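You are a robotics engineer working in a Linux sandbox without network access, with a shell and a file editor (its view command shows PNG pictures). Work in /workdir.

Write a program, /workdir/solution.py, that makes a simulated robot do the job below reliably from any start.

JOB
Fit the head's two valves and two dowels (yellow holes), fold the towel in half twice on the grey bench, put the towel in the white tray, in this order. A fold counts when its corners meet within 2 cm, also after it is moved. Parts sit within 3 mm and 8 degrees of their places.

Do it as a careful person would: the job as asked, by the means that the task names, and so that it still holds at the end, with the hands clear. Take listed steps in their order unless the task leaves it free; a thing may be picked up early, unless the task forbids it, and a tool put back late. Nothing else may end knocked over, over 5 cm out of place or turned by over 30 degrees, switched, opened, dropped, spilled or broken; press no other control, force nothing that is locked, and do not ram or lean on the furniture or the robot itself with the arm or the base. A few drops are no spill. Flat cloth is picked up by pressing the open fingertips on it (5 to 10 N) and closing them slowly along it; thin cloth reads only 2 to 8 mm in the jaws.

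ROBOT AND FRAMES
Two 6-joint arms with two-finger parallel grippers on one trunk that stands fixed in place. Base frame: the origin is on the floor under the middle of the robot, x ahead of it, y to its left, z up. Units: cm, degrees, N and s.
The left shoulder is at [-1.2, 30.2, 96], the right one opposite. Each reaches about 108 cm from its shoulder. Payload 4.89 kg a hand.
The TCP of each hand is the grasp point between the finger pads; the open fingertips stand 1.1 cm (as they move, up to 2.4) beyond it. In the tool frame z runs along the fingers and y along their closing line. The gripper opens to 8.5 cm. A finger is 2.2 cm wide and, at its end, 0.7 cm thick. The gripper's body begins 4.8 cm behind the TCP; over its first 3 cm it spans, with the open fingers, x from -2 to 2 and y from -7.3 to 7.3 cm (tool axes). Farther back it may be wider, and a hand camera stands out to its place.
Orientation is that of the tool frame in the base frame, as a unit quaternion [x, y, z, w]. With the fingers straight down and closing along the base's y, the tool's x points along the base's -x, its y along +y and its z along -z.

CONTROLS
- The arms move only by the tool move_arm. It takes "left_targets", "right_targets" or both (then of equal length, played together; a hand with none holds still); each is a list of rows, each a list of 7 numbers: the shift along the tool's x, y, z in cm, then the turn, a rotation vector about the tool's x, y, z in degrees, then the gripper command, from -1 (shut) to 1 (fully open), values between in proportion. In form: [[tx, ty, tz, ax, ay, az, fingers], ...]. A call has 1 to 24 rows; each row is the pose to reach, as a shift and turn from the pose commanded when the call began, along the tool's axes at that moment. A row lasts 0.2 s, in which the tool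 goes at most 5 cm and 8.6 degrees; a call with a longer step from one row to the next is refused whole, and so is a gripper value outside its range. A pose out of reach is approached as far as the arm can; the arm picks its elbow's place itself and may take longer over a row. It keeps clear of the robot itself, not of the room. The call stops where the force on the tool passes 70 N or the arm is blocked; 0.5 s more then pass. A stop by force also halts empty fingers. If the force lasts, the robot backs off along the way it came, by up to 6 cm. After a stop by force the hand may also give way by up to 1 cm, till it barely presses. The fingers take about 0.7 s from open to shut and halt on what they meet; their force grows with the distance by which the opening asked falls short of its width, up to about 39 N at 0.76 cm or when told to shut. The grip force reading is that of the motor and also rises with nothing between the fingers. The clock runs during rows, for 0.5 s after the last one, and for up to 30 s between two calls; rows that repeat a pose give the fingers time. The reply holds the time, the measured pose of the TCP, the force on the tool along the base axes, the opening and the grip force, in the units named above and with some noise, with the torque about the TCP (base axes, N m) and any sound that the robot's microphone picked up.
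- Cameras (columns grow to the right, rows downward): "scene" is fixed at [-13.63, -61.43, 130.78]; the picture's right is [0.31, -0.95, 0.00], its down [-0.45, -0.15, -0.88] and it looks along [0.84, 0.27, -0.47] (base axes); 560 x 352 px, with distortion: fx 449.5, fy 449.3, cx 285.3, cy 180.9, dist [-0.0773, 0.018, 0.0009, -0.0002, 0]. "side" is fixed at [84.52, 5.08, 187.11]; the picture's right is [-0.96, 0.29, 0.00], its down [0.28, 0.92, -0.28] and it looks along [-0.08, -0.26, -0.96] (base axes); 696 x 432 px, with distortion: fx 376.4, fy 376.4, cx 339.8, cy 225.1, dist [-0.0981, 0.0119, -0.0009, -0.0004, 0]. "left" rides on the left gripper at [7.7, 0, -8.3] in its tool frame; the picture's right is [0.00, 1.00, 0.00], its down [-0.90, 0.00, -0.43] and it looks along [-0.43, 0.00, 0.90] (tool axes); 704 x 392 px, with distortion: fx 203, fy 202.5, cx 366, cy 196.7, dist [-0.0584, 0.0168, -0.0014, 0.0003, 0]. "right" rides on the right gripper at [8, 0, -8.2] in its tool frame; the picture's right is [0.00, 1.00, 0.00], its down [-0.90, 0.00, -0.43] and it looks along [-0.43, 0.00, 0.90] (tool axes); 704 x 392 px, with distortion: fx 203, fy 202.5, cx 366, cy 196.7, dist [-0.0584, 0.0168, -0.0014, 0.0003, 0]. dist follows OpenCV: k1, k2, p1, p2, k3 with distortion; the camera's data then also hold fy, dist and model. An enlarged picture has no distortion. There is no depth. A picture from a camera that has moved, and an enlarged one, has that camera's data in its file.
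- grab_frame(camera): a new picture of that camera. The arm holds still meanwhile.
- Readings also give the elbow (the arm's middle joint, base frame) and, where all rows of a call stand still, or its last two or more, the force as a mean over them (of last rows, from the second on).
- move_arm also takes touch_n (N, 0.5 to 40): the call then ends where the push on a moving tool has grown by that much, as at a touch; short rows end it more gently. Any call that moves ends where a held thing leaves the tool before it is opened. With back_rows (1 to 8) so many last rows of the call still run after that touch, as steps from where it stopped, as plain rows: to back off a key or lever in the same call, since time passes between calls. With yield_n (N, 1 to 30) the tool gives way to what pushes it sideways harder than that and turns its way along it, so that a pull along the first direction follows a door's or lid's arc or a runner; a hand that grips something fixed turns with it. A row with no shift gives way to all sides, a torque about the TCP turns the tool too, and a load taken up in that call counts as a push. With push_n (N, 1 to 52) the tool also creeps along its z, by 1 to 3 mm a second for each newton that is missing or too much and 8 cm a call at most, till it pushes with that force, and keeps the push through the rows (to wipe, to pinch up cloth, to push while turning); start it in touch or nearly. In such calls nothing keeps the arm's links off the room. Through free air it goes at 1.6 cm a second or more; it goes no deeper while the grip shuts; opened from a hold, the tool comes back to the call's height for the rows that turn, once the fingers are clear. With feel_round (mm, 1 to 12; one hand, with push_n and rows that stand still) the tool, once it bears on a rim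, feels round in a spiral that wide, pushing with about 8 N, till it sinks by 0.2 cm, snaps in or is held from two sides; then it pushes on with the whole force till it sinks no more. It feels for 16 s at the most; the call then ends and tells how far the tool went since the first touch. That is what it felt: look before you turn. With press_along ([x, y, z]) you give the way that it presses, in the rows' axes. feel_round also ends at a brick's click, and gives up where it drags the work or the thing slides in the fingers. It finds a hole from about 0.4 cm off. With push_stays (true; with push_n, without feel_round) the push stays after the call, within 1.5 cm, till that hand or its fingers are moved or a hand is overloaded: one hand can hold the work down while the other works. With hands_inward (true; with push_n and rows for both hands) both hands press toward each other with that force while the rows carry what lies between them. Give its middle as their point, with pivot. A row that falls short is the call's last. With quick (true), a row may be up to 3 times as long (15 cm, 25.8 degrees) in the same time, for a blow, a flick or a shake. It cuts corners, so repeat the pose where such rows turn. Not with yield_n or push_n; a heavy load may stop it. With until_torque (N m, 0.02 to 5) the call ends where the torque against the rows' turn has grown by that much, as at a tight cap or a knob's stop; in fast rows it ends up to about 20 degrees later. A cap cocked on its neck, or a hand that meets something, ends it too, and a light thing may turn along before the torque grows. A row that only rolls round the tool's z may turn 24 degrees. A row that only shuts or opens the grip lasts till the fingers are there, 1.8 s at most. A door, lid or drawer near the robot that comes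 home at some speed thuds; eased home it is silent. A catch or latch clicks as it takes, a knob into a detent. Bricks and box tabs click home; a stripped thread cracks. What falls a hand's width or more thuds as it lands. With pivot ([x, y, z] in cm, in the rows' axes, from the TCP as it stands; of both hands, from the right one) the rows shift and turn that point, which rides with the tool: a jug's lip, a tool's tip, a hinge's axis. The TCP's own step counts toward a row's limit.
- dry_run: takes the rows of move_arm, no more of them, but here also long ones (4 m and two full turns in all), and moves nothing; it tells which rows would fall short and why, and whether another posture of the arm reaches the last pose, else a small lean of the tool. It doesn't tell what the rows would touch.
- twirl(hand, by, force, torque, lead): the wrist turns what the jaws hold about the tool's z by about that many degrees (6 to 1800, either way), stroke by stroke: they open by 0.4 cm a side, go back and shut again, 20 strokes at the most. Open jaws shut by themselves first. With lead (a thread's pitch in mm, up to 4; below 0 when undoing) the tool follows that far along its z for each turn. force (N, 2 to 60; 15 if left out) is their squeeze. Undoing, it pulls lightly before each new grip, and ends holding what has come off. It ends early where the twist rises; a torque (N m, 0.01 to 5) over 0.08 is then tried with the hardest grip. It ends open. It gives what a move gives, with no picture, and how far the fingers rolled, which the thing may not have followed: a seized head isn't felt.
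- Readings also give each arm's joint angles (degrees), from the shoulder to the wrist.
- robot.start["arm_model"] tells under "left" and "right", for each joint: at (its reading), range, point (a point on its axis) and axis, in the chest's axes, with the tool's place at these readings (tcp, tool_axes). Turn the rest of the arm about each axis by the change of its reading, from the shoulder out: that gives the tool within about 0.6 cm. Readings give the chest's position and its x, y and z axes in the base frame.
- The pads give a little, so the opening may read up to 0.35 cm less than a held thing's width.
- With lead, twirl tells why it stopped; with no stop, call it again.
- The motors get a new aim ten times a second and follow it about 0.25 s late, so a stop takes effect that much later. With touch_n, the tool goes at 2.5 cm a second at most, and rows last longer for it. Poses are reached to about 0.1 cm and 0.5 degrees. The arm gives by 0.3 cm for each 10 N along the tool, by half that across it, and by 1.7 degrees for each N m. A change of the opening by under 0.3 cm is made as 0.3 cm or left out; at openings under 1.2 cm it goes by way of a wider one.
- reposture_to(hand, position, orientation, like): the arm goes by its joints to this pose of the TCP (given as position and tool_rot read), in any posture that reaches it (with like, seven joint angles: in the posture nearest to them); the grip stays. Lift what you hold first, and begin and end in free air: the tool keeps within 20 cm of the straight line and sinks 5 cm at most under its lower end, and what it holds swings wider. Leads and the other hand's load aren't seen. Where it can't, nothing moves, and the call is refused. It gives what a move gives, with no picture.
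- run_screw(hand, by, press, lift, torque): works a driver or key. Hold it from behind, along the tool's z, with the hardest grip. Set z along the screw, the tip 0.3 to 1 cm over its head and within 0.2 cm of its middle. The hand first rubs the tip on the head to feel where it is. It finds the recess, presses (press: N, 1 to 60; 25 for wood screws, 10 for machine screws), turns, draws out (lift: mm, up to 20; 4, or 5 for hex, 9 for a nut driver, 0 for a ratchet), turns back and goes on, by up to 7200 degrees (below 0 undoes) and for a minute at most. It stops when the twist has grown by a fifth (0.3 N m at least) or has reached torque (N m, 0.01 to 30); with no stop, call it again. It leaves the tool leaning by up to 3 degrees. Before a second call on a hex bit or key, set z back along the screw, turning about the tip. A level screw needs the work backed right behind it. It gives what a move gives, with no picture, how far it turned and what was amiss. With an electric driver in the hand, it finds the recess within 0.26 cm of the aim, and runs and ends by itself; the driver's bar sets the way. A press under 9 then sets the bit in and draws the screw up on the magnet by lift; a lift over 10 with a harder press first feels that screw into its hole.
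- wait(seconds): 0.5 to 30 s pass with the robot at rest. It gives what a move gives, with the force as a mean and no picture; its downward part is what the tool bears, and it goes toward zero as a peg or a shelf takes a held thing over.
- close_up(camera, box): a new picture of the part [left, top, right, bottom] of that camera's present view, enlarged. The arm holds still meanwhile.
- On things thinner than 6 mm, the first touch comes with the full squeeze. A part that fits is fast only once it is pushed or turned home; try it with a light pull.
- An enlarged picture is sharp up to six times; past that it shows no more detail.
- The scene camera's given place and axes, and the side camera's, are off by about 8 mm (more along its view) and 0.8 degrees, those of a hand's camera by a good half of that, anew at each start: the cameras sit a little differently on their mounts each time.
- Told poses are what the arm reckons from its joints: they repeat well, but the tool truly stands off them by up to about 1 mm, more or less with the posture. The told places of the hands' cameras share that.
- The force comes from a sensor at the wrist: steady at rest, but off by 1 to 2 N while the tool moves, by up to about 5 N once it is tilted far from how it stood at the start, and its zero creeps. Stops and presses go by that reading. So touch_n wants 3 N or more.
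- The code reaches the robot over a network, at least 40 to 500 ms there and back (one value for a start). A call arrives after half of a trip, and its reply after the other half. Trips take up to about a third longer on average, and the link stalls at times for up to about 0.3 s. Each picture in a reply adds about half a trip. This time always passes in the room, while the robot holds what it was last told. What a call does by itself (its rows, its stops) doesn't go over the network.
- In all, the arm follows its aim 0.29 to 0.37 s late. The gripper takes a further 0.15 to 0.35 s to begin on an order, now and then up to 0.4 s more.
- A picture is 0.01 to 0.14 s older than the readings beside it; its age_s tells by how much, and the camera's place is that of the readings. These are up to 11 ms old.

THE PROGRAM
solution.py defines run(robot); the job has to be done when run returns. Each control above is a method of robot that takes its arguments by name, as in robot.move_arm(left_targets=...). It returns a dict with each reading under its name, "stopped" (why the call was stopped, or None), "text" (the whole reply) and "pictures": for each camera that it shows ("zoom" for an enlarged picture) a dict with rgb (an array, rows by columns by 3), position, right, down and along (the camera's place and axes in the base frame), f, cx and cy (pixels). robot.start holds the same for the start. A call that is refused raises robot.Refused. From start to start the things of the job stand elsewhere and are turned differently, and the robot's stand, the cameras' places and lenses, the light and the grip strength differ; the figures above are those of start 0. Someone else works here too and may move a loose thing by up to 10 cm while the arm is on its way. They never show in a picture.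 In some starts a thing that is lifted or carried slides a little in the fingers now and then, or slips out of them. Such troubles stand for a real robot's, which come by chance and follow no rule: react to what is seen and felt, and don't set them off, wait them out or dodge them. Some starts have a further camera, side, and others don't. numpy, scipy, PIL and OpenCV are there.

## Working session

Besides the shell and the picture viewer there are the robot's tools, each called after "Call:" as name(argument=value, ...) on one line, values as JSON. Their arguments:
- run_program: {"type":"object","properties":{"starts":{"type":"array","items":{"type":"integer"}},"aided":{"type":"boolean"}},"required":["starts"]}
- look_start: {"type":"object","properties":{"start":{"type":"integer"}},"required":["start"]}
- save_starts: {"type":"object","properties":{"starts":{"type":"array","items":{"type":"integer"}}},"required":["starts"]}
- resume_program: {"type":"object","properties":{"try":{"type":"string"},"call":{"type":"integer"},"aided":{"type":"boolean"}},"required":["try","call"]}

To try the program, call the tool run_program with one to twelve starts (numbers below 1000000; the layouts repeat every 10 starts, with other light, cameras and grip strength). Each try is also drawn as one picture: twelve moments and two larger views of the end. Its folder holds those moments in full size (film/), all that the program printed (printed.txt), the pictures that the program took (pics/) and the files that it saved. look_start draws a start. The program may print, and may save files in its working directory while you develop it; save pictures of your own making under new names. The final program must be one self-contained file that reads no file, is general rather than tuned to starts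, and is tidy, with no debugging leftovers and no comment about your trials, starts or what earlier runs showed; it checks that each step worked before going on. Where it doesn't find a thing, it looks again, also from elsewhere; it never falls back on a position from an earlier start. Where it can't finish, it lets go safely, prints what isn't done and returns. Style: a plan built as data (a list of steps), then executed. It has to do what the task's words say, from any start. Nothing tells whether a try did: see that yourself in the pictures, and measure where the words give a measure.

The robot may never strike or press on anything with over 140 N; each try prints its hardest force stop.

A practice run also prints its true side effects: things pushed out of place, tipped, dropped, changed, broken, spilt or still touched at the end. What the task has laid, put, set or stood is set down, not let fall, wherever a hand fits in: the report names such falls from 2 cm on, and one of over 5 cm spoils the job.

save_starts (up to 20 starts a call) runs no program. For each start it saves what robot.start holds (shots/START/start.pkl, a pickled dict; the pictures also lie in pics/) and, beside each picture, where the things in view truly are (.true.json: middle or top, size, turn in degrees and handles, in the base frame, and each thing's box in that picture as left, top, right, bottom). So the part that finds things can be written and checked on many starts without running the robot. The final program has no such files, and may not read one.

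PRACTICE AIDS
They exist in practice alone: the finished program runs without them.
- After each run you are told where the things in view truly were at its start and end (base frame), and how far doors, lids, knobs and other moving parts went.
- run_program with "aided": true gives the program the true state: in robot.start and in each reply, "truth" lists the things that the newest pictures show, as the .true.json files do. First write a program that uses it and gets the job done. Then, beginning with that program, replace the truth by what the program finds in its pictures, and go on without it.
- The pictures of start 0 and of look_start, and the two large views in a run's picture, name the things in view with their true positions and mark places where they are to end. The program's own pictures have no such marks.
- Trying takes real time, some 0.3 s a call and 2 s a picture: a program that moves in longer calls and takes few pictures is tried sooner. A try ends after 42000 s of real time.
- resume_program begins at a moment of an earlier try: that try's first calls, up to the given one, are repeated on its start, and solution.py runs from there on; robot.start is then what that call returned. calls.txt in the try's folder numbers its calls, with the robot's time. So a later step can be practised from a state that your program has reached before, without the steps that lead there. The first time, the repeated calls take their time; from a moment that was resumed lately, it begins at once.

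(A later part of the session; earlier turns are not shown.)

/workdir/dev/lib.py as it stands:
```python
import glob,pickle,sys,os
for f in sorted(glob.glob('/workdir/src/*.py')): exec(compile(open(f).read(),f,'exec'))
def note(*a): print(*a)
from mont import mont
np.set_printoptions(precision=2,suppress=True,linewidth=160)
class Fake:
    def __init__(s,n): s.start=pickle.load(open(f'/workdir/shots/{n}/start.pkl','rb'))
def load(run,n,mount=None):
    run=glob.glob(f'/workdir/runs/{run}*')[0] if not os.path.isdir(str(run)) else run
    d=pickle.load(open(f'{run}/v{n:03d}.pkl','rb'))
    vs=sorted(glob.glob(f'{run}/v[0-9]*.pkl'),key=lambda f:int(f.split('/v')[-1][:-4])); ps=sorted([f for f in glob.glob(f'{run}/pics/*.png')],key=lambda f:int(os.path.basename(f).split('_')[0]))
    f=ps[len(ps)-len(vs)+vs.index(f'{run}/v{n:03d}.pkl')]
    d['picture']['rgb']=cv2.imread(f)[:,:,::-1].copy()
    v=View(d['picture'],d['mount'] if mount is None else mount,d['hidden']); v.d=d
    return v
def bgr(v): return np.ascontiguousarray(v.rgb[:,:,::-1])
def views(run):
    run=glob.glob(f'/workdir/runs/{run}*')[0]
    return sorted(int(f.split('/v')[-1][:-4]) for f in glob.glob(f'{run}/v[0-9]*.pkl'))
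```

```bash
cd /workdir && cat src/70_cloth.py src/80_folding.py src/90_plan.py
```

```text
# ---------------------------------------------------------------- finding the towel

TOWEL_LENGTH, TOWEL_WIDTH = 41.2, 29.4
CLOTH = BENCH + 0.2
Corner = namedtuple("Corner", "index tip inward askew reach")


def fit_line(points):
    """A point on the line through some level points, and its direction from the first to the last."""
    *way, x, y = cv2.fitLine(points[:, :2].astype(np.float32), cv2.DIST_L1, 0, 0.01, 0.01)[:, 0]
    way = at_height(way, 0.0)
    return np.array([x, y, points[0, 2]]), way * np.sign(way @ (points[-1] - points[0]))


def meeting(first, second):
    """The point in which two level lines meet."""
    return first[0] + first[1] * cross(second[0] - first[0], second[1])[2] / cross(first[1], second[1])[2]


class Outline:
    """The towel as views show it on a level: points on its outline, anticlockwise, and how rough it looks.

    Beside a hem that lies flat all views show the bare ground; beside a fold some show its shadow or its bulk.
    """

    PER_CM = 4

    def __init__(self, views, level=CLOTH):
        self.chart = chart = Chart(BENCH_LOW - [8, 0], BENCH_HIGH + [0, 2], 8)
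        blue = np.array([chart.draw(view, blueness(view), level) for view in views])
        self.mask = ndimage.binary_opening((blue.min(axis=0) > -0.1) & (blue.max(axis=0) > 0.1), iterations=2)
        bridge = cv2.getStructuringElement(cv2.MORPH_ELLIPSE, (2 * chart.scale + 1,) * 2)
        lines = outlines(cv2.morphologyEx(self.mask.astype(np.uint8), cv2.MORPH_CLOSE, bridge), 20 * chart.scale)
        if not lines:
            raise Setback("the towel is not to be seen")
        line = ndimage.gaussian_filter1d(chart.place(lines[0]), 1.5, axis=0, mode="wrap")
        self.openness = cv2.contourArea(line.astype(np.float32)) / (TOWEL_LENGTH * TOWEL_WIDTH)
        run = np.r_[0, np.cumsum(np.linalg.norm(np.diff(line, axis=0), axis=1))]
        even = np.arange(0, run[-1], 1 / self.PER_CM)
        self.points = at_height(np.transpose([np.interp(even, run, values) for values in line.T]), level)
        self.middle = self.points.mean(axis=0)
        ahead, behind = (np.roll(self.points, way * 2 * self.PER_CM, axis=0) - self.points for way in (-1, 1))
        self.bend = np.degrees(np.arctan2(np.cross(ahead, behind)[:, 2], -(ahead * behind).sum(axis=1)))
        outward = np.array([unit(cross(step, UP)) for step in np.gradient(self.points, axis=0)])
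        beside = self.points[:, None] + np.c_[[0.4, 0.65, 1.0, 1.5]] * outward[:, None]
        slopes, bulks = [], []
        for view in views:
            image = np.log(view.smooth(0.6) + 12)
            bulks.append(np.ptp(view.sample(image, beside)[..., 0], axis=1) * view.sample(view.open_part(), beside).min(1))
            shade = chart.draw(view, image, level)
            slopes.append(np.mean([ndimage.gaussian_gradient_magnitude(shade[..., k], 1.5) for k in range(3)], axis=0))
        slope = chart.scale * np.average(slopes, axis=0, weights=ndimage.minimum_filter(blue > 0.9, (1, 7, 7)) + 1e-4)
        self.slope = np.where(self.mask, slope, 1.0)
        self.hem = 1 / (1 + (np.max(bulks, axis=0) / 0.2) ** 3)

    def indices(self, index, start, end):
        """Those of the outline's points between start and end, in cm after a point of it."""
        first, last = sorted(int(run * self.PER_CM) for run in (start, end))
        return (index + np.arange(first, last + 1)) % len(self.points)

    def stretch(self, index, start, end):
        return self.points[self.indices(index, start, end)]

    def hem_share(self, index, start, end):
        return self.hem[self.indices(index, start, end)].mean()

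    def run(self, first, second, way):
        """How far it is along the outline from one corner to another, anticlockwise (1) or clockwise (-1)."""
        return way * (second.index - first.index) % len(self.points) / self.PER_CM

    def extreme(self, toward):
        return self.points[np.argmax(self.points @ heading(toward))]

    def squared(self, tip, outward):
        """Where a corner that points this way would lie if it were neither curled nor round."""
        near = self.points[np.linalg.norm(self.points - tip, axis=1) < 9] - tip
        return tip + sum((near @ heading(outward + side)).max() * heading(outward + side) for side in (-45, 45))

    def quadrangle(self, facing):
        """The four corners of a folded towel, anticlockwise, first those of the side that faces about this way."""
        yaw = facing + wrap(4 * (cv2.minAreaRect(self.points[:, :2].astype(np.float32))[2] - facing)) / 4
        ends = [np.argmax(self.points @ heading(yaw + angle)) for angle in (-45, 45, 135, 225)]
        runs = (np.roll(ends, -1) - ends) % len(self.points) / self.PER_CM
        sides = [fit_line(self.stretch(end, 0.05 * run, 0.95 * run + 0.25)) for end, run in zip(ends, runs)]
        return np.array([meeting(sides[k - 1], sides[k]) for k in range(4)])

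    def still_in(self, view):
        """Whether a later view shows cloth wherever this outline has it."""
        marks = self.chart.draw(view, blueness(view), self.middle[2])[ndimage.binary_erosion(self.mask, iterations=8)]
        note("still", None, (marks < -0.5).sum() / 64, (marks > 0.5).sum() / 64)
        return (marks < -0.5).sum() < 12 * self.chart.scale ** 2

    def roughness(self, places):
        cells = self.chart.cell(np.reshape(places, (-1, 3))).T[::-1]
        return np.minimum(ndimage.map_coordinates(self.slope, cells, order=1, cval=1.0), 1.0)

    def rumpled(self):
        """The area of the edges and creases that show over 2 cm inside the outline."""
        inside = ndimage.distance_transform_edt(self.mask) > 2 * self.chart.scale
        return (self.slope[inside] > 0.3).sum() / self.chart.scale ** 2

    def corners(self):
        """The outline's corners, each with how far it is from square and how far the cloth lies flat from it."""
        found = []
        for index in np.flatnonzero(self.bend == np.maximum(ndimage.maximum_filter1d(self.bend, 17, mode="wrap"), 44)):
            before, after = fit_line(self.stretch(index, -4, -0.75)), fit_line(self.stretch(index, 0.75, 4))
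            askew, inward = abs(angle_between(before[1], after[1]) - 90), bearing(after[1] - before[1])
            tip = meeting(before, after) if askew < 45 else self.points[index]
            if length(tip - self.points[index]) > 0.8:
                tip, askew = self.points[index], askew + 20
            ways = np.array([heading(inward + angle) for angle in range(-24, 25, 4)])
            reach = next(reach for reach in np.arange(2.0, 99.0, 0.25)
                         if self.roughness(tip + reach * ways).mean() > 0.22)
            found.append(Corner(index, tip, inward, askew, reach))
        return found



# ---------------------------------------------------------------- handling cloth

FRONT = BENCH_LOW[0]
SIDES = {RIGHT: -1, LEFT: 1}
PINCH_OPENING, PINCH_INSET, PINCH_HEM = 4.0, 2.8, 5.7
EDGE_GAP = 0.45
TAKING_LEAN, LAYING_LEAN, TOED_IN = 58, 55, 98
WRIST_STEPS = np.array([*itertools.product((0, -5, 5, -12, 12), (0, -5, 5, -12, 12), (0,)),
                        *itertools.product((0, -8, 8), (0,), (-12, 12))], float)


def station_of(places):
    """The [x, y, z, ahead, span] of the hands at these places: the place between them, the bearing that
    has the left hand on its left and the right hand on its right, and how far the hands are apart."""
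    middle = np.mean([place[:3] for place in places.values()], axis=0)
    across = sum(SIDES[hand] * (place[:2] - middle[:2]) for hand, place in places.items())
    return np.array([*middle, wrap(bearing(across) - 90) if across.any() else 0.0, length(across)])


def pinch_poses(rig, spots, opening, twists):
    """The most upright poses in which the hands pinch with a level closing line, or None.

    Each spot is a place and the bearing, across the closing line, on which the camera is wished.
    The wrists keep room to turn these bearings to the robot's left and right.
    """
    options, ahead = [], station_of({hand: place for hand, (place, _) in spots.items()})[3]
    for hand, (place, outward) in spots.items():
        arm, things, found = rig.arms[hand], rig.surroundings(hand, ["bench", *spots]), []
        place = np.r_[np.clip(place[:2], BENCH_LOW + PINCH_INSET, BENCH_HIGH - PINCH_INSET), place[2]]
        turned = (wrap(ahead + 90 * SIDES[hand] - outward) - ahead) * (len(spots) - 1)
        for twist, pitch in itertools.product(twists, range(-35, 36, 5)):
            pose = arm.unwound(make_pose(place, pitch * heading(outward + twist), outward + twist - 180))
            if (abs(pose[5] + turned) < 180
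                    and all(arm.clearance(shifted(pose, rise * UP), opening, things) > 1.0 for rise in (2.0, 5.0, 8.0))
                    and arm.clearance(shifted(pose, 2.0 * UP), opening, [ROOM["bench"]]) > 1.2):
                cost = pitch ** 2 + (0.3 * wrap(2 * twist)) ** 2 + 200 * (abs(twist) > 90)
                found.append((cost, pose, arm.spheres(pose, opening)))
        options.append(found)
    for choice in sorted(itertools.product(*options), key=lambda choice: sum(option[0] for option in choice)):
        first, last = choice[0][2], choice[-1][2]
        if first is last or (Spheres(first).distance(last[:, :3]) - last[:, 3]).min() > 4.0:
            return {hand: option[1] for hand, option in zip(spots, choice)}
    return None


def holds_cloth(rig, hand):
    return rig.asked[hand] == 0.0 and rig.opening(hand) > 0.09


def check_hold(rig, hands):
    for hand in hands:
        if rig.asked[hand] == 0.0 and not holds_cloth(rig, hand):
            raise Setback(f"the {hand} hand has lost the towel")


def open_hands(rig, hands, opening):
    rig.play({hand: [rig.pose(hand)] for hand in hands}, dict.fromkeys(hands, [opening]))


def check_catch(rig, hands):
    """Lets the towel lie unless each of the hands has caught it."""
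    if not all(holds_cloth(rig, hand) for hand in hands):
        open_hands(rig, hands, 1.5)
        raise Setback("the fingers missed the towel")


def press_on(rig, outline, poses, opening):
    """Sets the open fingertips on the towel at these poses."""
    low = {hand: shifted(pose, 1.1 * abs(axes_of(pose)[2, 0]) * UP + (tip_retreat(opening) - 1.2) * axes_of(pose)[:, 2])
           for hand, pose in poses.items()}
    order = sorted(poses, key=lambda hand: 4 * SIDES[hand] - poses[hand][0])
    if order[0] == LEFT:
        rig.travel(RIGHT, REST[RIGHT])
    for hand in order:
        rig.travel(hand, shifted(low[hand], 5.0 * UP), opening=opening)
    if RIGHT in poses and not outline.still_in(rig.look(RIGHT)):
        raise Setback("the towel has moved")
    rig.move_both({hand: [pose] for hand, pose in low.items()}, step=0.5, touch_n=5)
    for _ in range(3):
        rig.play({hand: [rig.pose(hand)] * 7 for hand in poses}, push_n=7)
        if min(rig.force(hand)[2] for hand in poses) > 5.0:
            break


def pinch_up(rig, outline, poses):
    """Presses the open fingertips on the cloth and closes them slowly."""
    press_on(rig, outline, poses, PINCH_OPENING)
    note("pressed", None, *[(h, rig.pose(h)[2] + tip_retreat(PINCH_OPENING), rig.force(h)) for h in poses])
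    widths = np.linspace(PINCH_OPENING, 0.0, 5)[1:]
    rig.play({hand: [rig.pose(hand)] * len(widths) for hand in poses}, dict.fromkeys(poses, widths), push_n=7)
    note("pinched", None, *[(h, rig.pose(h)[2], rig.force(h), rig.opening(h)) for h in poses])
    check_catch(rig, poses)


def lift_off(rig, hands):
    above = {hand: [shifted(rig.pose(hand), 4 * UP)] for hand in hands}
    if rig.move_both(above):
        rig.move_both(above)


def slide(rig, outline, place, goals, by):
    """Slides the towel under the right hand's fingertips from a place to the goals, turning it on the first leg."""
    def poses(yaw):
        return [make_pose(at_height(spot, CLOTH - tip_retreat(FULL_OPENING)), yaw=yaw + by * (spot is not place))
                for spot in (place, *goals)]

    for yaw in sorted(range(-150, 151, 15), key=lambda yaw: abs(wrap(2 * (yaw + by - 90))) + 0.2 * abs(yaw + by / 2)):
        if all(rig.arms[RIGHT].clearance(pose, FULL_OPENING, rig.surroundings(RIGHT, ["bench"])) > 1.0
               for pose in poses(yaw)):
            break
    else:
        raise Setback("the right hand has no room to slide the towel")
    press_on(rig, outline, {RIGHT: make_pose(at_height(place, CLOTH), yaw=yaw)}, FULL_OPENING)
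    for pose in poses(yaw)[1:]:
        rig.move(RIGHT, np.r_[pose[:2], rig.pose(RIGHT)[2], pose[3:]], step=1.0, angle=6, push_n=8)
    lift_off(rig, [RIGHT])


def slide_by_corners(rig, outline, corners, goals, inset):
    """Slides a left and a right corner of the towel to their goals, with a hand this far behind each."""
    def spots(left, right):
        along = unit(right - left)
        return {hand: (corner + side * 4.0 * along + inset * cross(UP, along), bearing(-side * along))
                for hand, corner, side in ((RIGHT, right, -1), (LEFT, left, 1))}

    for twist in (0, 30, -30, 90, -90):
        first, last = (pinch_poses(rig, spots(*pair), PINCH_OPENING, [twist]) for pair in (corners, goals))
        if first and last:
            break
    else:
        raise Setback("the hands have no room to slide the towel")
    note("corner slide", None, first, last)
    press_on(rig, outline, first, PINCH_OPENING)
    rig.move_both({hand: [rig.pose(hand) + last[hand] - first[hand]] for hand in first}, step=0.7, angle=4, push_n=8)
    lift_off(rig, first)


def edge_pose(place, opening, lean, yaw):
    """The pose for a grip on an edge from the front, with the lower fingertip at the place."""
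    pose = make_pose(place, lean * heading(yaw - 90 * np.sign(yaw)), yaw)
    _, across, along = axes_of(pose).T
    return shifted(pose, tip_retreat(opening) * along + opening / 2 * np.sign(across[2]) * across)


def take_overhang(rig, sides):
    """Scoops up the cloth that juts over the bench's front edge, each hand at its y and yaw, and shuts the jaws."""
    def poses(gap, z, opening):
        return {hand: edge_pose((FRONT - gap, y, z), opening, TAKING_LEAN, yaw) for hand, (y, yaw) in sides.items()}

    for hand, pose in poses(4.5, BENCH - 2.5, 7.0).items():
        rig.travel(hand, pose, opening=7.0)
    way = [poses(EDGE_GAP, BENCH - 2.5, 7.0), poses(EDGE_GAP, BENCH - 0.1, 7.0)]
    rig.move_both({hand: [pose[hand] for pose in way] for hand in sides}, step=1.0)
    widths = [*np.linspace(7.0, 0.0, 8)[1:], 0.0, 0.0, 0.0]
    rig.play({hand: [poses(EDGE_GAP, BENCH + 0.1, width)[hand] for width in widths] for hand in sides},
             dict.fromkeys(sides, widths))
    note("taken", None, *[(h, rig.force(h), rig.opening(h)) for h in sides])
    check_catch(rig, sides)


class Grasp:
    """The hands that hold the towel, both or one, and the yaws at which the cloth between them is not twisted."""

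    def __init__(self, rig, poses=None, spots=()):
        self.rig, self.yaws = rig, {}
        self.poses = poses or {hand: rig.pose(hand) for hand in SIDES if holds_cloth(rig, hand)}
        for hand, pose in self.poses.items():
            outward = spots[hand][1] if len(spots) == 2 else self.station[3] + 90 * SIDES[hand]
            self.yaws[hand] = 90 * SIDES[hand] * (1 if abs(wrap(pose[5] - outward)) < 90 else -1)

    @property
    def station(self):
        return station_of(self.poses)

    def leaning(self, hand, poses, lean):
        """The hand's pose, changed a little if it then leans more nearly as wished or has more room."""
        rig = self.rig
        things = rig.surroundings(hand, ["bench", *poses])
        for other in poses.keys() - {hand}:
            spheres = rig.arms[other].spheres(poses[other], 2.0)
            things += [] if spheres is None else [Spheres(spheres)]
        choices = poses[hand] + np.pad(WRIST_STEPS, ((0, 0), (3, 0)))
        rooms = np.array([rig.arms[hand].clearance(pose, 2.0, things) for pose in choices])
        askew = np.hypot(0.006 * (choices[:, 3] - lean), 0.012 * choices[:, 4]) + 0.02 * np.abs(WRIST_STEPS[:, 2])
        rooms[np.linalg.norm(choices[:, 3:5], axis=1) > 78] = -100.0
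        best = np.argmin(4 * np.exp(-rooms / 1.4) + askew)
        return choices[best], rooms[best]

    def plan(self, stations, lean=0.0):
        """The hands' poses along the stations, or None where they have no room."""
        poses, last, path = dict(self.poses), self.station, []
        for end in stations:
            count = int(np.ceil(max(length((end - last)[[0, 1, 2, 4]]) / 3, abs(end[3] - last[3]) / 10, 1)))
            for station in np.linspace(last, end, count + 1)[1:]:
                for hand in poses:
                    place = station[:3] + SIDES[hand] * station[4] / 2 * heading(station[3] + 90)
                    pose = poses[hand] = make_pose(place, poses[hand][3:5], poses[hand][5] + station[3] - last[3])
                    by = np.clip(wrap(station[3] + self.yaws[hand] - pose[5]), -7, 7)
                    if self.rig.arms[hand].spheres(np.r_[pose[:5], pose[5] + 3 * by], 2.0) is not None:
                        pose[5] += by
                for hand in poses:
                    poses[hand], room = self.leaning(hand, poses, lean)
                    if room < 0.8:
                        note("no room", None, hand, poses, room)
                        return None
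                path.append(dict(poses))
                last = station
        return path

    def go(self, *stations, lean=0.0, step=1.5, **options):
        path = self.plan(stations, lean)
        if path is None:
            raise Setback("the hands have no room to carry the towel")
        self.follow(*path, step=step + 0.01, **options)

    def follow(self, *path, **options):
        self.rig.move_both({hand: [poses[hand] for poses in path] for hand in self.poses}, **options)
        self.poses = {hand: self.rig.pose(hand) for hand in self.poses}
        note("at", None, self.station, *[(h, self.poses[h][3:].round(), self.rig.opening(h)) for h in self.poses])
        check_hold(self.rig, self.poses)

    def pull(self):
        self.rig.play({hand: [self.rig.pose(hand)] * 3 for hand in SIDES})
        return (self.rig.force(RIGHT) - self.rig.force(LEFT))[1] / 2

    def draw_taut(self):
        """Moves the hands apart till the cloth between them pulls, and tells their span."""
        slack, widest = self.pull(), TOWEL_WIDTH - 1.5
        for _ in range(4):
            self.go(np.r_[self.station[:4], widest], step=0.2, touch_n=3)
            if self.station[4] > widest - 0.5 or self.pull() - slack > 1.8:
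                break
        note("pull", None, self.station[4])
        return self.station[4]

    def untwist(self, hand):
        """Turns a hand half round in case it holds a flap the wrong way round. Tells whether that gave more span."""
        span, turned = self.station[4], np.r_[np.zeros(5), 180.0 * SIDES[hand]]
        self.go(self.station - [0, 0, 0, 0, 3.5])
        if any(self.rig.clearance(hand, self.poses[hand] + part * turned, 2.0) < 1.0 for part in np.linspace(0, 1, 19)):
            turned *= 0
        for way in (1, -1):
            self.follow({**self.poses, hand: self.poses[hand] + way * turned})
            self.yaws[hand] += way * turned[5]
            if self.draw_taut() > span - 0.5:
                break
        return self.station[4] > span + 0.5 and way == 1


# ---------------------------------------------------------------- the plan

Step = namedtuple("Step", "name action recovery tries")
PLAN = [Step("set the first valve into its guide", set_valve, back_off, 9),
        Step("press the first valve home", press_home, back_off, 5),
        Step("set the second valve into its guide", set_valve, back_off, 9),
        Step("press the second valve home", press_home, back_off, 5),
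        Step("set the first dowel into its hole", set_dowel, back_off, 6),
        Step("press the first dowel home", press_home, back_off, 5),
        Step("set the second dowel into its hole", set_dowel, back_off, 6),
        Step("press the second dowel home", press_home, back_off, 5),
        Step("spread the towel", spread, put_towel_down, 30),
        Step("fold the towel in half", functools.partial(fold, folds=0), put_towel_down, 14),
        Step("fold the towel in half again", functools.partial(fold, folds=1), put_towel_down, 10),
        Step("put the towel in the tray", stow, put_towel_down, 7)]


def attempt(scene, name, action):
    """Runs an action, and gives what went wrong in it, or None."""
    try:
        action(scene)
    except (Setback, scene.rig.robot.Refused, ValueError, LookupError, cv2.error) as setback:
        print(f"{name}: {setback}")
        note("SETBACK", None, repr(setback), trace(setback))
        return setback
    return None


def execute(scene, plan):
    """Goes through the steps, again where one fails and back where one is undone. Gives those that are not done."""
    index, tries = 0, [step.tries for step in plan]
    while index < len(plan) and tries[index] > 0:
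        step = plan[index]
        tries[index] -= 1
        note("STEP " + step.name)
        setback = attempt(scene, step.name, step.action)
        if setback is None:
            index += 1
            continue
        index -= isinstance(setback, Undone)
        for _ in range(3):
            if attempt(scene, "get clear", step.recovery) is None:
                break
    return plan[index:]


def rest(scene):
    """Lays down a part that is still in the fingers, and takes the hands away from the bench."""
    if scene.held():
        lay_aside(scene)
    for hand, pose in REST.items():
        scene.rig.travel(hand, pose)


def run(robot):
    scene = Scene(Rig(robot))
    attempt(scene, "make room", lambda scene: scene.rig.travel(LEFT, REST[LEFT]))
    left_over = execute(scene, PLAN)
    attempt(scene, "clear the hands", rest)
    for step in left_over:
        print("not done:", step.name)
```

```bash
cd /workdir && cat dev/e43.py dev/e42.py dev/res.sh dev/lg.sh build.sh dev/dbg.py dev/common.py; W=260 dev/lg.sh 072_start46 | tail -50
```

```text
# resume at "taken" of the stow with stepwise truth: append HOLES,MR,TRAY
def carry(rig, poses, step):
    for p in poses:
        rig.move(RIGHT,p,step=step); rig.look(RIGHT); note('carry',None,p); tw(rig)
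def take_edge(*a): pass
def edge_to_take(*a): return 0,0
def run(robot):
    rig,scene=resumed(robot,0)
    rig.mounts[RIGHT]=np.array(MR,float)
    scene.note_head(Head(at_height(HOLES,DECK)))
    rig.obstacles['tray']=Tray((*TRAYS[TRAY][:2],BENCH+1.4),TRAY_SIZE,TRAYS[TRAY][2])
    attempt(scene,'stow',stow)
# resume with free hands, finding everything anew: append FOLDS,FACING,TRIES
def run(robot):
    rig=setup(robot); rig.obstacles={}; scene=Scene(rig)
    rig.travel(LEFT,REST[LEFT]); scene.survey()
    rig.obstacles.pop('towel')
    scene.folds,scene.facing,scene.spreads=FOLDS,FACING,0
    look_at_towel(scene,find_heap(scene.views).middle)
    plan=few(PLAN[8:],*TRIES); first=0 if FOLDS is None else FOLDS+1
    def skip(k):
        act=plan[k].action; n=[0]
        def f(scene):
            n[0]+=1
            if n[0]>1: act(scene)
        return plan[k]._replace(action=f,tries=plan[k].tries+1)
    execute(scene,[skip(k) if k<first else plan[k] for k in range(len(plan))])
#!/bin/sh
# res.sh FOLDS FACING TRIES   (resume with free hands)
cd /workdir; ./build.sh e42; echo "FOLDS,FACING,TRIES=$1,$2,($3,)" >> solution.py; tail -1 solution.py
#!/bin/sh
# lg.sh RUN [pattern]
for d in /workdir/runs/$1*; do echo "== $(basename $d)"; grep -E "${2:-TOWEL|hem|pull|tips|SETBACK|corners|pinched|packet|tray \[|refound|no room|   \[}" $d/log.txt | tr -d "[]'" | sed 's/, /,/g' | cut -c1-${W:-170}; done
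#!/bin/sh
# build.sh        -> final program;  build.sh eN -> experiment with hooks
cd /workdir
if [ -z "$1" ]; then cat src/*.py > solution.py; else cat src/*.py dev/dbg.py dev/common.py dev/$1.py > solution.py; fi
python3 -m py_compile solution.py
# ---- development hooks
import pickle, time
ARM_MODEL={'left': {'at': [31.33, 24.16, 0.0, 69.09, 93.24, 90.09, 31.34], 'range': [[-170.0, 170.0], [-95.0, 112.0], [0.0, 0.0], [2.0, 164.0], [-66.0, 273.0], [-170.0, 170.0], [-175.0, 175.0]], 'point': [[6.0, 42.0, 0.0], [-1.18, 30.21, 0.0], [-1.18, 30.21, 0.0], [20.5, 32.36, 38.78], [53.93, 12.01, 36.55], [47.32, 1.16, 36.55], [55.87, -4.03, 26.55]], 'axis': [[0.0, 0.0, -1.0], [0.52, 0.8542, 0.0], [0.0, 0.0, 0.0], [0.52, 0.8542, 0.0], [-0.52, -0.8542, 0.0], [0.8542, -0.52, -0.0003], [-0.0006, -0.0015, 1.0]], 'slides': [False, False, False, False, False, False, False], 'tcp': [55.88, -4.01, 12.34], 'tool_axes': [[-1.0, -0.0001, -0.0006], [-0.0001, 1.0, 0.0015], [0.0006, 0.0015, -1.0]]}, 'right': {'at': [-38.17, -15.92, 0.0, 119.69, 103.8, 89.96, -38.13], 'range': [[-170.0, 170.0], [-95.0, 112.0], [0.0, 0.0], [2.0, 164.0], [-66.0, 273.0], [-170.0, 170.0], [-175.0, 175.0]], 'point': [[6.0, -42.0, 0.0], [14.53, -31.15, 0.0], [14.53, -31.15, 0.0], [-2.73, -34.25, 40.87], [27.2, -57.78, 31.54], [35.05, -47.79, 31.54], [42.92, -53.97, 21.55]], 'axis': [[0.0, 0.0, 1.0], [0.618, 0.7862, 0.0], [0.0, 0.0, 0.0], [0.618, 0.7862, 0.0], [-0.618, -0.7862, 0.0], [-0.7862, 0.618, -0.0006], [0.0009, 0.0001, -1.0]], 'slides': [False, False, False, False, False, False, False], 'tcp': [42.93, -53.97, 7.34], 'tool_axes': [[-1.0, 0.0007, -0.0009], [0.0007, 1.0, 0.0001], [0.0009, 0.0001, -1.0]]}}
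def P(*a): print(*[np.round(x,2).tolist() if isinstance(x,(np.ndarray,float,np.floating)) else x for x in a],flush=True)
def tru(rig,name):
    return [t for t in (rig.truth or []) if t['name']==name]
_call=Rig.call
def _c(self,control,**k):
    r=_call(self,control,**k)
    if r.get('truth'): self.truth=r['truth']
    self.ncall=getattr(self,'ncall',0)+1
    known=('stopped','text','truth','pictures','time_s','chest position','chest axes')
    extra={a:b for a,b in r.items() if a not in known and not a.startswith(('left_','right_')) and 'joints allow' not in a and not a.startswith('stopped')}
    if control=='move_arm' and (extra or (r['stopped'] and 'as much as was asked' not in r['stopped'])): L('   [%d]'%self.ncall,str(r['stopped'])[:110],str(extra)[:200])
    return r
Rig.call=_c; Rig.truth=None
_view=Rig.view
def _v(self,camera,picture):
    v=_view(self,camera,picture)
    p={a:b for a,b in picture.items() if a!='rgb'}
    pickle.dump(dict(picture=p,mount=self.mounts.get(camera,np.zeros(6)),hidden=v.hidden,truth=self.truth,camera=camera,poses={h:self.pose(h) for h in self.arms},openings={h:self.opening(h) for h in self.arms}),open('v%03d.pkl'%self.ncall,'wb'))
    return v
Rig.view=_v
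RIGS=[]
_init=Rig.__init__
def _i(self,robot):
    _init(self,robot); RIGS.append(self); self.truth=robot.start.get('truth')
Rig.__init__=_i
LOG=open('log.txt','w')
def _r(x):
    if isinstance(x,(np.ndarray,float,np.floating)): return np.round(x,2).tolist()
    if isinstance(x,dict): return {k:_r(v) for k,v in x.items()}
    if isinstance(x,(list,tuple)): return [_r(v) for v in x]
    return x
def L(*a): print(*[_r(x) for x in a],file=LOG,flush=True)
def note(tag,part=None,*a):
    rig=RIGS[-1]; extra=[]
    if isinstance(part,Part):
        extra=[part.kind.name]
        ts=[t for t in rig.truth or [] if 'lapped' in t['name'] or 'dowel' in t['name']]
        if ts:
            t=min(ts,key=lambda t:length(part.middle-t['centre'])); extra+=['<',t['name'][:5],part.middle-t['centre'],'tilt',t['tilt'],round(angle_between(part.axis,-UP)),'>']
        else: extra+=[part.middle]
    elif part is not None: extra=[part]
    L(getattr(rig,'ncall',0),'%.0fs'%rig.state['time_s'],tag,*extra,*a)
def setup(robot):
    if 'arm_model' not in robot.start: robot.start['arm_model']=ARM_MODEL
    for h in (LEFT,RIGHT):
        if h not in robot.start['pictures']:
            robot.start['pictures'][h]=robot.grab_frame(camera=h)['pictures'][h]
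    rig=Rig(robot); rig.truth=robot.start.get('truth')
    rig.obstacles=dict(bench=Box.spanning((57.4,-74.5,0),(109.6,16.8,73)),wall=Box.spanning((-50,-100,0),(130,-75,250)),back=Box.spanning((110,-100,0),(130,100,250)),shelf=Box.spanning((69.7,20,0),(115,120,200)))
    if rig.truth:
        for t in tru(rig,'scraped cylinder head'): rig.obstacles['head']=Box(t['centre'],t['size'],t['yaw'])
    return rig
def towel(rig):
    t=tru(rig,'towel')[0]; P('towel',t['own_corners'],t['lies_open'],t['top_z']); return np.array(t['own_corners'])
def st(rig,h,tag=''):
    s=rig.state; P(tag,rig.ncall,s['time_s'],rig.pose(h),'F',s[h+'_contact_force'],'o',s[h+'_opening'],s[h+'_grasp_force'])

CAL={0: ([[64.062, -35.73, 83.03], [72.681, -38.622, 83.03]], [-0.143, 0.962, -0.144, -0.114, -0.356, -0.351]), 1: ([[74.197, -46.166, 83.03], [65.973, -42.316, 83.03]], [-0.022, 0.096, 0.791, -0.256, -0.267, -0.042]), 2: ([[70.937, -39.364, 83.03], [66.62, -47.353, 83.03]], [-0.303, 0.71, 0.055, -0.205, -0.049, -0.112]), 3: ([[68.963, -42.487, 83.03], [74.094, -34.994, 83.03]], [0.09, -0.14, 0.493, 0.308, -0.506, -0.135]), 4: ([[73.585, -36.205, 83.03], [65.752, -31.612, 83.03]], [0.16, 0.105, 0.301, 0.064, -0.177, 0.379]), 5: ([[70.53, -51.306, 83.03], [77.957, -46.083, 83.03]], [0.345, 0.2, -0.629, 0.633, 0.497, 0.209]), 6: ([[72.07, -47.807, 83.03], [68.8, -39.336, 83.03]], [0.378, 0.096, 0.672, -0.199, -0.027, 0.675]), 7: ([[74.956, -37.355, 83.03], [65.883, -37.639, 83.03]], [-0.321, -0.287, 0.39, 0.106, -0.907, -0.317]), 8: ([[66.763, -39.344, 83.03], [74.051, -44.759, 83.03]], [-0.245, 0.313, -0.518, -0.243, -0.011, -0.103]), 9: ([[73.898, -42.679, 83.03], [64.926, -44.059, 83.03]], [0.099, 0.178, -0.251, 0.074, -0.067, 0.145])}
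def resumed(robot,n=3):
    rig=setup(robot); rig.obstacles={}
    for h in (LEFT,RIGHT):
        if rig.opening(h)<1.5: rig.asked[h]=0.0
    scene=Scene(rig); rig.mounts[RIGHT]=np.array(CAL[n][1]); scene.note_head(Head(np.array(CAL[n][0])))
    return rig,scene
def tw(rig,tag=''):
    t=tru(rig,'towel')[0]; C=np.array(t['own_corners']); L('  TOWEL',tag,C,t['lies_open'],t['top_z']); return C
def peek(rig,tag,at,r=14,cams=('scene',)):
    for c in cams:
        if c in (LEFT,RIGHT): rig.look(c); continue
        if c not in PEEK: PEEK[c]=rig.look(c)
        p=PEEK[c].project(np.array(at,float)); k=r*PEEK[c].focal[0]/length(at-PEEK[c].place)
        rig.view(c,rig.call('close_up',camera=c,box=[max(0,int(v)) for v in (*(p-[k*1.4,k]),*(p+[k*1.4,k]))])['pictures']['zoom'])
    return tw(rig,tag)
PEEK={}
def HOOK(tag):
    rig=RIGS[-1]
    if tag in ('before','look','down'): rig.look(LEFT); rig.look(RIGHT); C=tw(rig,tag)
    else: rig.look('scene'); C=tw(rig,tag)
    return dict(zip((RIGHT,LEFT),sorted(C[np.argsort(C[:,2])[:2]],key=lambda c:c[1])))
def corners(rig,o):
    tw(rig); cs=o.corners(); note('corners',None,[(c.tip[:2].round(1).tolist(),round(c.inward),float(c.reach)) for c in cs]); return cs

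def trace(e):
    import traceback
    return '' if isinstance(e,Setback) else ''.join(traceback.format_tb(e.__traceback__)[-3:])
def tw(rig,tag=''):
    t=tru(rig,'towel')
    if not t: return
    t=t[0]; C=np.array(t['own_corners']); d=np.linalg.norm(C[:,None]-C,axis=2).max()
    L('  TOWEL',tag,C,t['lies_open'],t['top_z'],*(['SPREAD',d] if d<9 else [])); return C
def HOOK(tag):
    rig=RIGS[-1]
    if rig.truth: rig.look('scene'); tw(rig,tag)
def few(plan,*tries): return [s._replace(tries=t) for s,t in zip(plan,tries)]
TRAYS={0: (96.5, -58.4, -89.0), 1: (96.6, -51.7, -88.0), 2: (95.7, -53.8, -90.0), 3: (95.7, -53.8, -90.0), 4: (96.7, -55.9, -91.0), 5: (95.9, -47.5, -90.0), 6: (94.6, -52.8, -91.0), 7: (97.1, -55.2, -90.0), 8: (96.8, -51.6, -92.0), 9: (96.1, -48.6, -89.0)}
== 072_start46
   75 stopped in row 8 (right hand): it sank and bears again,or is held from two sides; the commanded pose is now t {the right tool went since the first touch: -0.16,-0.12,-1.88}
   77 stopped in row 6 (right hand): the held thing left the tool; the commanded pose is now the measured one {}
  TOWEL  75.7,-16.2,73.1,83.9,-20.7,75.8,84.2,-5.9,73.1,63.2,-5.2,73.1 0.29 79.2
289 664s pinched right,73.41,0.2,-0.1,6.3,0.24 left,73.29,0.3,-1.7,7.3,0.29
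296 684s pull 20.35
  TOWEL hanging 66.0,0.0,76.3,62.7,-18.9,77.9,65.4,-24.7,111.8,66.0,2.8,111.4 0.09 114.3
301 693s hem 0.0
  TOWEL  59.1,-0.3,73.1,61.1,-18.7,73.1,69.2,-24.7,102.8,70.4,2.6,102.8 0.2 105.2
  TOWEL  59.6,-0.1,73.1,61.5,-18.6,73.1,96.1,-25.1,74.1,95.3,2.7,73.1 0.73 76.4
312 724s corners 0.72 62.89,-23.51,58,25.5,96.32,-25.4,111,5.75,97.81,3.48,-132,20.5,59.57,-0.11,-40,25.0
312 724s SETBACK Setback("the towels near edge does not lie flat") 
322 765s pinched right,73.29,0.0,0.1,6.6,0.29 left,73.13,-0.2,1.3,7.0,0.24
331 788s pull 22.76
338 802s pull 22.97
350 827s pull 19.51
355 842s pull 23.64
  TOWEL hanging 65.0,5.0,110.9,64.0,-18.6,111.9,71.6,-21.0,76.4,64.7,3.7,75.5 0.06 113.8
360 851s hem 18.12
  TOWEL  69.5,4.8,102.1,68.1,-18.3,102.8,55.7,-24.3,71.7,55.7,4.2,70.6 0.34 104.9
363 855s hem 0.0
  TOWEL  71.2,4.7,103.1,69.6,-18.3,103.7,68.4,-25.3,73.1,62.9,2.7,73.3 0.19 105.9
  TOWEL  93.6,5.2,73.3,96.0,-16.4,75.1,68.1,-25.3,73.2,63.4,3.0,73.3 0.74 76.6
374 886s corners 0.74 68.22,-25.47,57,12.75,99.41,-20.55,139,2.0,98.65,5.54,-136,26.75,63.4,3.03,-34,25.75
374 886s corners 0.74 68.22,-25.47,57,12.75,99.41,-20.55,139,2.0,98.65,5.54,-136,26.75,63.4,3.03,-34,25.75
  TOWEL taken 85.5,5.4,73.3,89.3,-16.7,74.9,55.7,-23.4,74.4,55.5,5.2,74.4 0.8 75.2
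403 983s tips 61.68,6.39,73.2,61.58,-22.86,73.2
  TOWEL  61.5,6.8,73.1,61.5,-22.5,73.1,65.7,-23.5,81.0,65.5,5.2,81.2 0.52 81.2
  TOWEL  61.4,6.8,73.1,61.4,-22.5,73.1,62.1,-22.7,75.5,61.9,6.0,75.7 0.52 75.7
  TOWEL  61.2,6.8,73.1,61.4,-22.5,73.1,61.5,-22.7,73.4,61.4,6.1,73.4 0.52 74.1
415 1014s packet 81.78,6.88,61.28,6.87,61.52,-23.04,81.97,-22.85 -0.1,0.52,-0.15,0.33 -0.31 0.12 0.0
415 1014s packet 81.78,6.88,61.28,6.87,61.52,-23.04,81.97,-22.85 -0.1,0.52,-0.15,0.33 -0.31 0.12 0.0
  TOWEL taken 55.1,-19.0,74.7,84.1,-19.3,73.1,84.2,-19.2,73.4,55.6,-18.8,74.5 0.5 74.8
437 1076s tips 63.71,1.83,73.2,62.83,-18.57,73.2
  TOWEL  67.0,-19.1,81.3,63.1,-18.6,73.5,63.0,-18.4,73.4,67.6,-18.9,81.1 0.26 81.5 SPREAD 8.98
  TOWEL  63.4,-18.5,75.9,62.6,-18.4,73.6,62.5,-18.3,73.4,63.9,-18.3,75.6 0.26 75.9 SPREAD 2.66
  TOWEL  62.4,-18.5,73.4,62.6,-18.5,73.3,62.5,-18.3,73.1,63.3,-18.3,73.8 0.26 74.6 SPREAD 1.06
449 1107s packet 78.19,1.53,63.49,1.99,62.34,-18.52,77.11,-19.23 0.01,-0.06,0.08,0.19 -0.18 0.17 0.0
449 1107s packet 78.19,1.53,63.49,1.99,62.34,-18.52,77.11,-19.23 0.01,-0.06,0.08,0.19 -0.18 0.17 0.0
  TOWEL taken 75.4,-16.7,73.4,75.5,-16.5,73.3,75.3,-16.6,73.1,75.2,-15.8,73.8 0.25 75.1 SPREAD 1.07
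468 1169s tray 0.48,0.6,0.47,0.62
  TOWEL  100.7,-42.5,73.5,98.0,-42.6,73.5,95.0,-42.7,73.5,99.4,-42.4,74.0 0.25 75.9 SPREAD 5.7
479 1196s packet 86.05,-63.44,99.7,-62.71,100.22,-42.38,86.05,-42.65 -1.03,-0.26,-0.53,0.19 -0.46 0.7 0.0
```

```bash
cd /workdir && tail -32 runs/072_start46/log.txt | cut -c1-220; cat dev/crop.py; ls runs/072_start46/*.pkl | tail -8; grep -i mount runs/072_start46/log.txt | tail -3; python3 dev/crop.py 3 16 072_start46:475,477,479@94,-53
```

```text
415 1014s packet [[81.78, 6.88], [61.28, 6.87], [61.52, -23.04], [81.97, -22.85]] [-0.1, 0.52, -0.15, 0.33] -0.31 0.12 0.0
415 1014s STEP fold the towel in half again
415 1014s packet [[81.78, 6.88], [61.28, 6.87], [61.52, -23.04], [81.97, -22.85]] [-0.1, 0.52, -0.15, 0.33] -0.31 0.12 0.0
418 1023s still 0.0 443.78
427 1052s taken ['right', [2.5, 0.2, 8.1], 0.29] ['left', [2.0, -2.2, 7.3], 0.24]
  TOWEL taken [[55.1, -19.0, 74.7], [84.1, -19.3, 73.1], [84.2, -19.2, 73.4], [55.6, -18.8, 74.5]] 0.5 74.8
430 1062s at [53.29, -8.96, 97.55, -0.07, 15.89] ['right', [17.0, 8.0, 90.0], 0.24] ['left', [35.0, -8.0, -90.0], 0.24]
432 1070s at [76.92, -8.92, 88.29, 0.05, 16.02] ['right', [12.0, 3.0, 90.0], 0.24] ['left', [44.0, -8.0, -90.0], 0.24]
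433 1070s ahead -0.83
434 1074s at [76.68, -9.01, 83.85, -0.05, 15.9] ['right', [17.0, 3.0, 90.0], 0.24] ['left', [44.0, -8.0, -90.0], 0.24]
435 1076s at [68.84, -9.01, 79.98, 0.01, 15.87] ['right', [55.0, 8.0, 98.0], 0.24] ['left', [54.0, -7.0, -98.0], 0.24]
437 1076s tips [[63.71, 1.83, 73.2], [62.83, -18.57, 73.2]]
  TOWEL  [[67.0, -19.1, 81.3], [63.1, -18.6, 73.5], [63.0, -18.4, 73.4], [67.6, -18.9, 81.1]] 0.26 81.5 SPREAD 8.98
438 1082s at [65.5, -8.47, 74.45, -2.54, 15.91] ['right', [55.0, 8.0, 98.0], 0.24] ['left', [55.0, -8.0, -98.0], 0.24]
440 1082s drawn 0.21
  TOWEL  [[63.4, -18.5, 75.9], [62.6, -18.4, 73.6], [62.5, -18.3, 73.4], [63.9, -18.3, 75.6]] 0.26 75.9 SPREAD 2.66
442 1090s at [58.54, -8.48, 79.48, -2.65, 15.9] ['right', [54.0, 8.0, 98.0], 1.23] ['left', [55.0, -8.0, -98.0], 1.23]
  TOWEL  [[62.4, -18.5, 73.4], [62.6, -18.5, 73.3], [62.5, -18.3, 73.1], [63.3, -18.3, 73.8]] 0.26 74.6 SPREAD 1.06
449 1107s packet [[78.19, 1.53], [63.49, 1.99], [62.34, -18.52], [77.11, -19.23]] [0.01, -0.06, 0.08, 0.19] -0.18 0.17 0.0
449 1107s STEP put the towel in the tray
449 1107s packet [[78.19, 1.53], [63.49, 1.99], [62.34, -18.52], [77.11, -19.23]] [0.01, -0.06, 0.08, 0.19] -0.18 0.17 0.0
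452 1116s still 0.0 221.06
461 1148s taken ['right', [3.3, 0.2, 11.3], 0.33]
  TOWEL taken [[75.4, -16.7, 73.4], [75.5, -16.5, 73.3], [75.3, -16.6, 73.1], [75.2, -15.8, 73.8]] 0.25 75.1 SPREAD 1.07
464 1156s carry [68.97, -10.36, 96.35, 0.0, 0.0, -90.0] 0.29
465 1160s carry [89.47, -10.79, 95.25, 0.11, 10.0, -0.63] 0.33
467 1169s carry [94.93, -36.85, 82.4, 0.11, 10.0, -0.63] 0.33
468 1169s tray [0.48, 0.6, 0.47, 0.62]
470 1178s carry [94.68, -59.9, 75.2, -0.05, -5.0, -0.63] 0.33
472 1184s carry [94.66, -61.9, 81.4, -0.11, -10.0, -0.63] 1.61
  TOWEL  [[100.7, -42.5, 73.5], [98.0, -42.6, 73.5], [95.0, -42.7, 73.5], [99.4, -42.4, 74.0]] 0.25 75.9 SPREAD 5.7
479 1196s packet [[86.05, -63.44], [99.7, -62.71], [100.22, -42.38], [86.05, -42.65]] [-1.03, -0.26, -0.53, 0.19] -0.46 0.7 0.0
import sys; sys.path.insert(0,'/workdir/dev')
from lib import *
# crop.py cols radius_cm run:n,n@x,y ...
ims=[];labs=[]
if os.path.exists('/tmp/m.png'): os.remove('/tmp/m.png')
for a in sys.argv[3:]:
    a,p=a.split('@'); run,ns=a.split(':'); p=np.array([*map(float,p.split(',')),74.])[:3]
    for n in ns.split(','):
        v=load(run,int(n)); c=v.project(p); r=float(sys.argv[2])*v.focal[0]/length(p-v.place)
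        d=v.project(p+[1,0,0])-c; M=cv2.getRotationMatrix2D((float(c[0]),float(c[1])),bearing(d)+90,170/r); M[:,2]+=170-c
        im=cv2.warpAffine(bgr(v),M,(340,340),flags=cv2.INTER_CUBIC)
        ims.append((255*(im/255.)**0.7).astype(np.uint8)); labs.append(f'{run}:{n}')
mont(ims,'/tmp/m.png',int(sys.argv[1]),1.0,labs)
runs/072_start46/v447.pkl
runs/072_start46/v449.pkl
runs/072_start46/v452.pkl
runs/072_start46/v462.pkl
runs/072_start46/v468.pkl
runs/072_start46/v475.pkl
runs/072_start46/v477.pkl
runs/072_start46/v479.pkl
379 906s left mount [0.31, 0.18, 0.58, 0.0, 0.0, 0.0]
```

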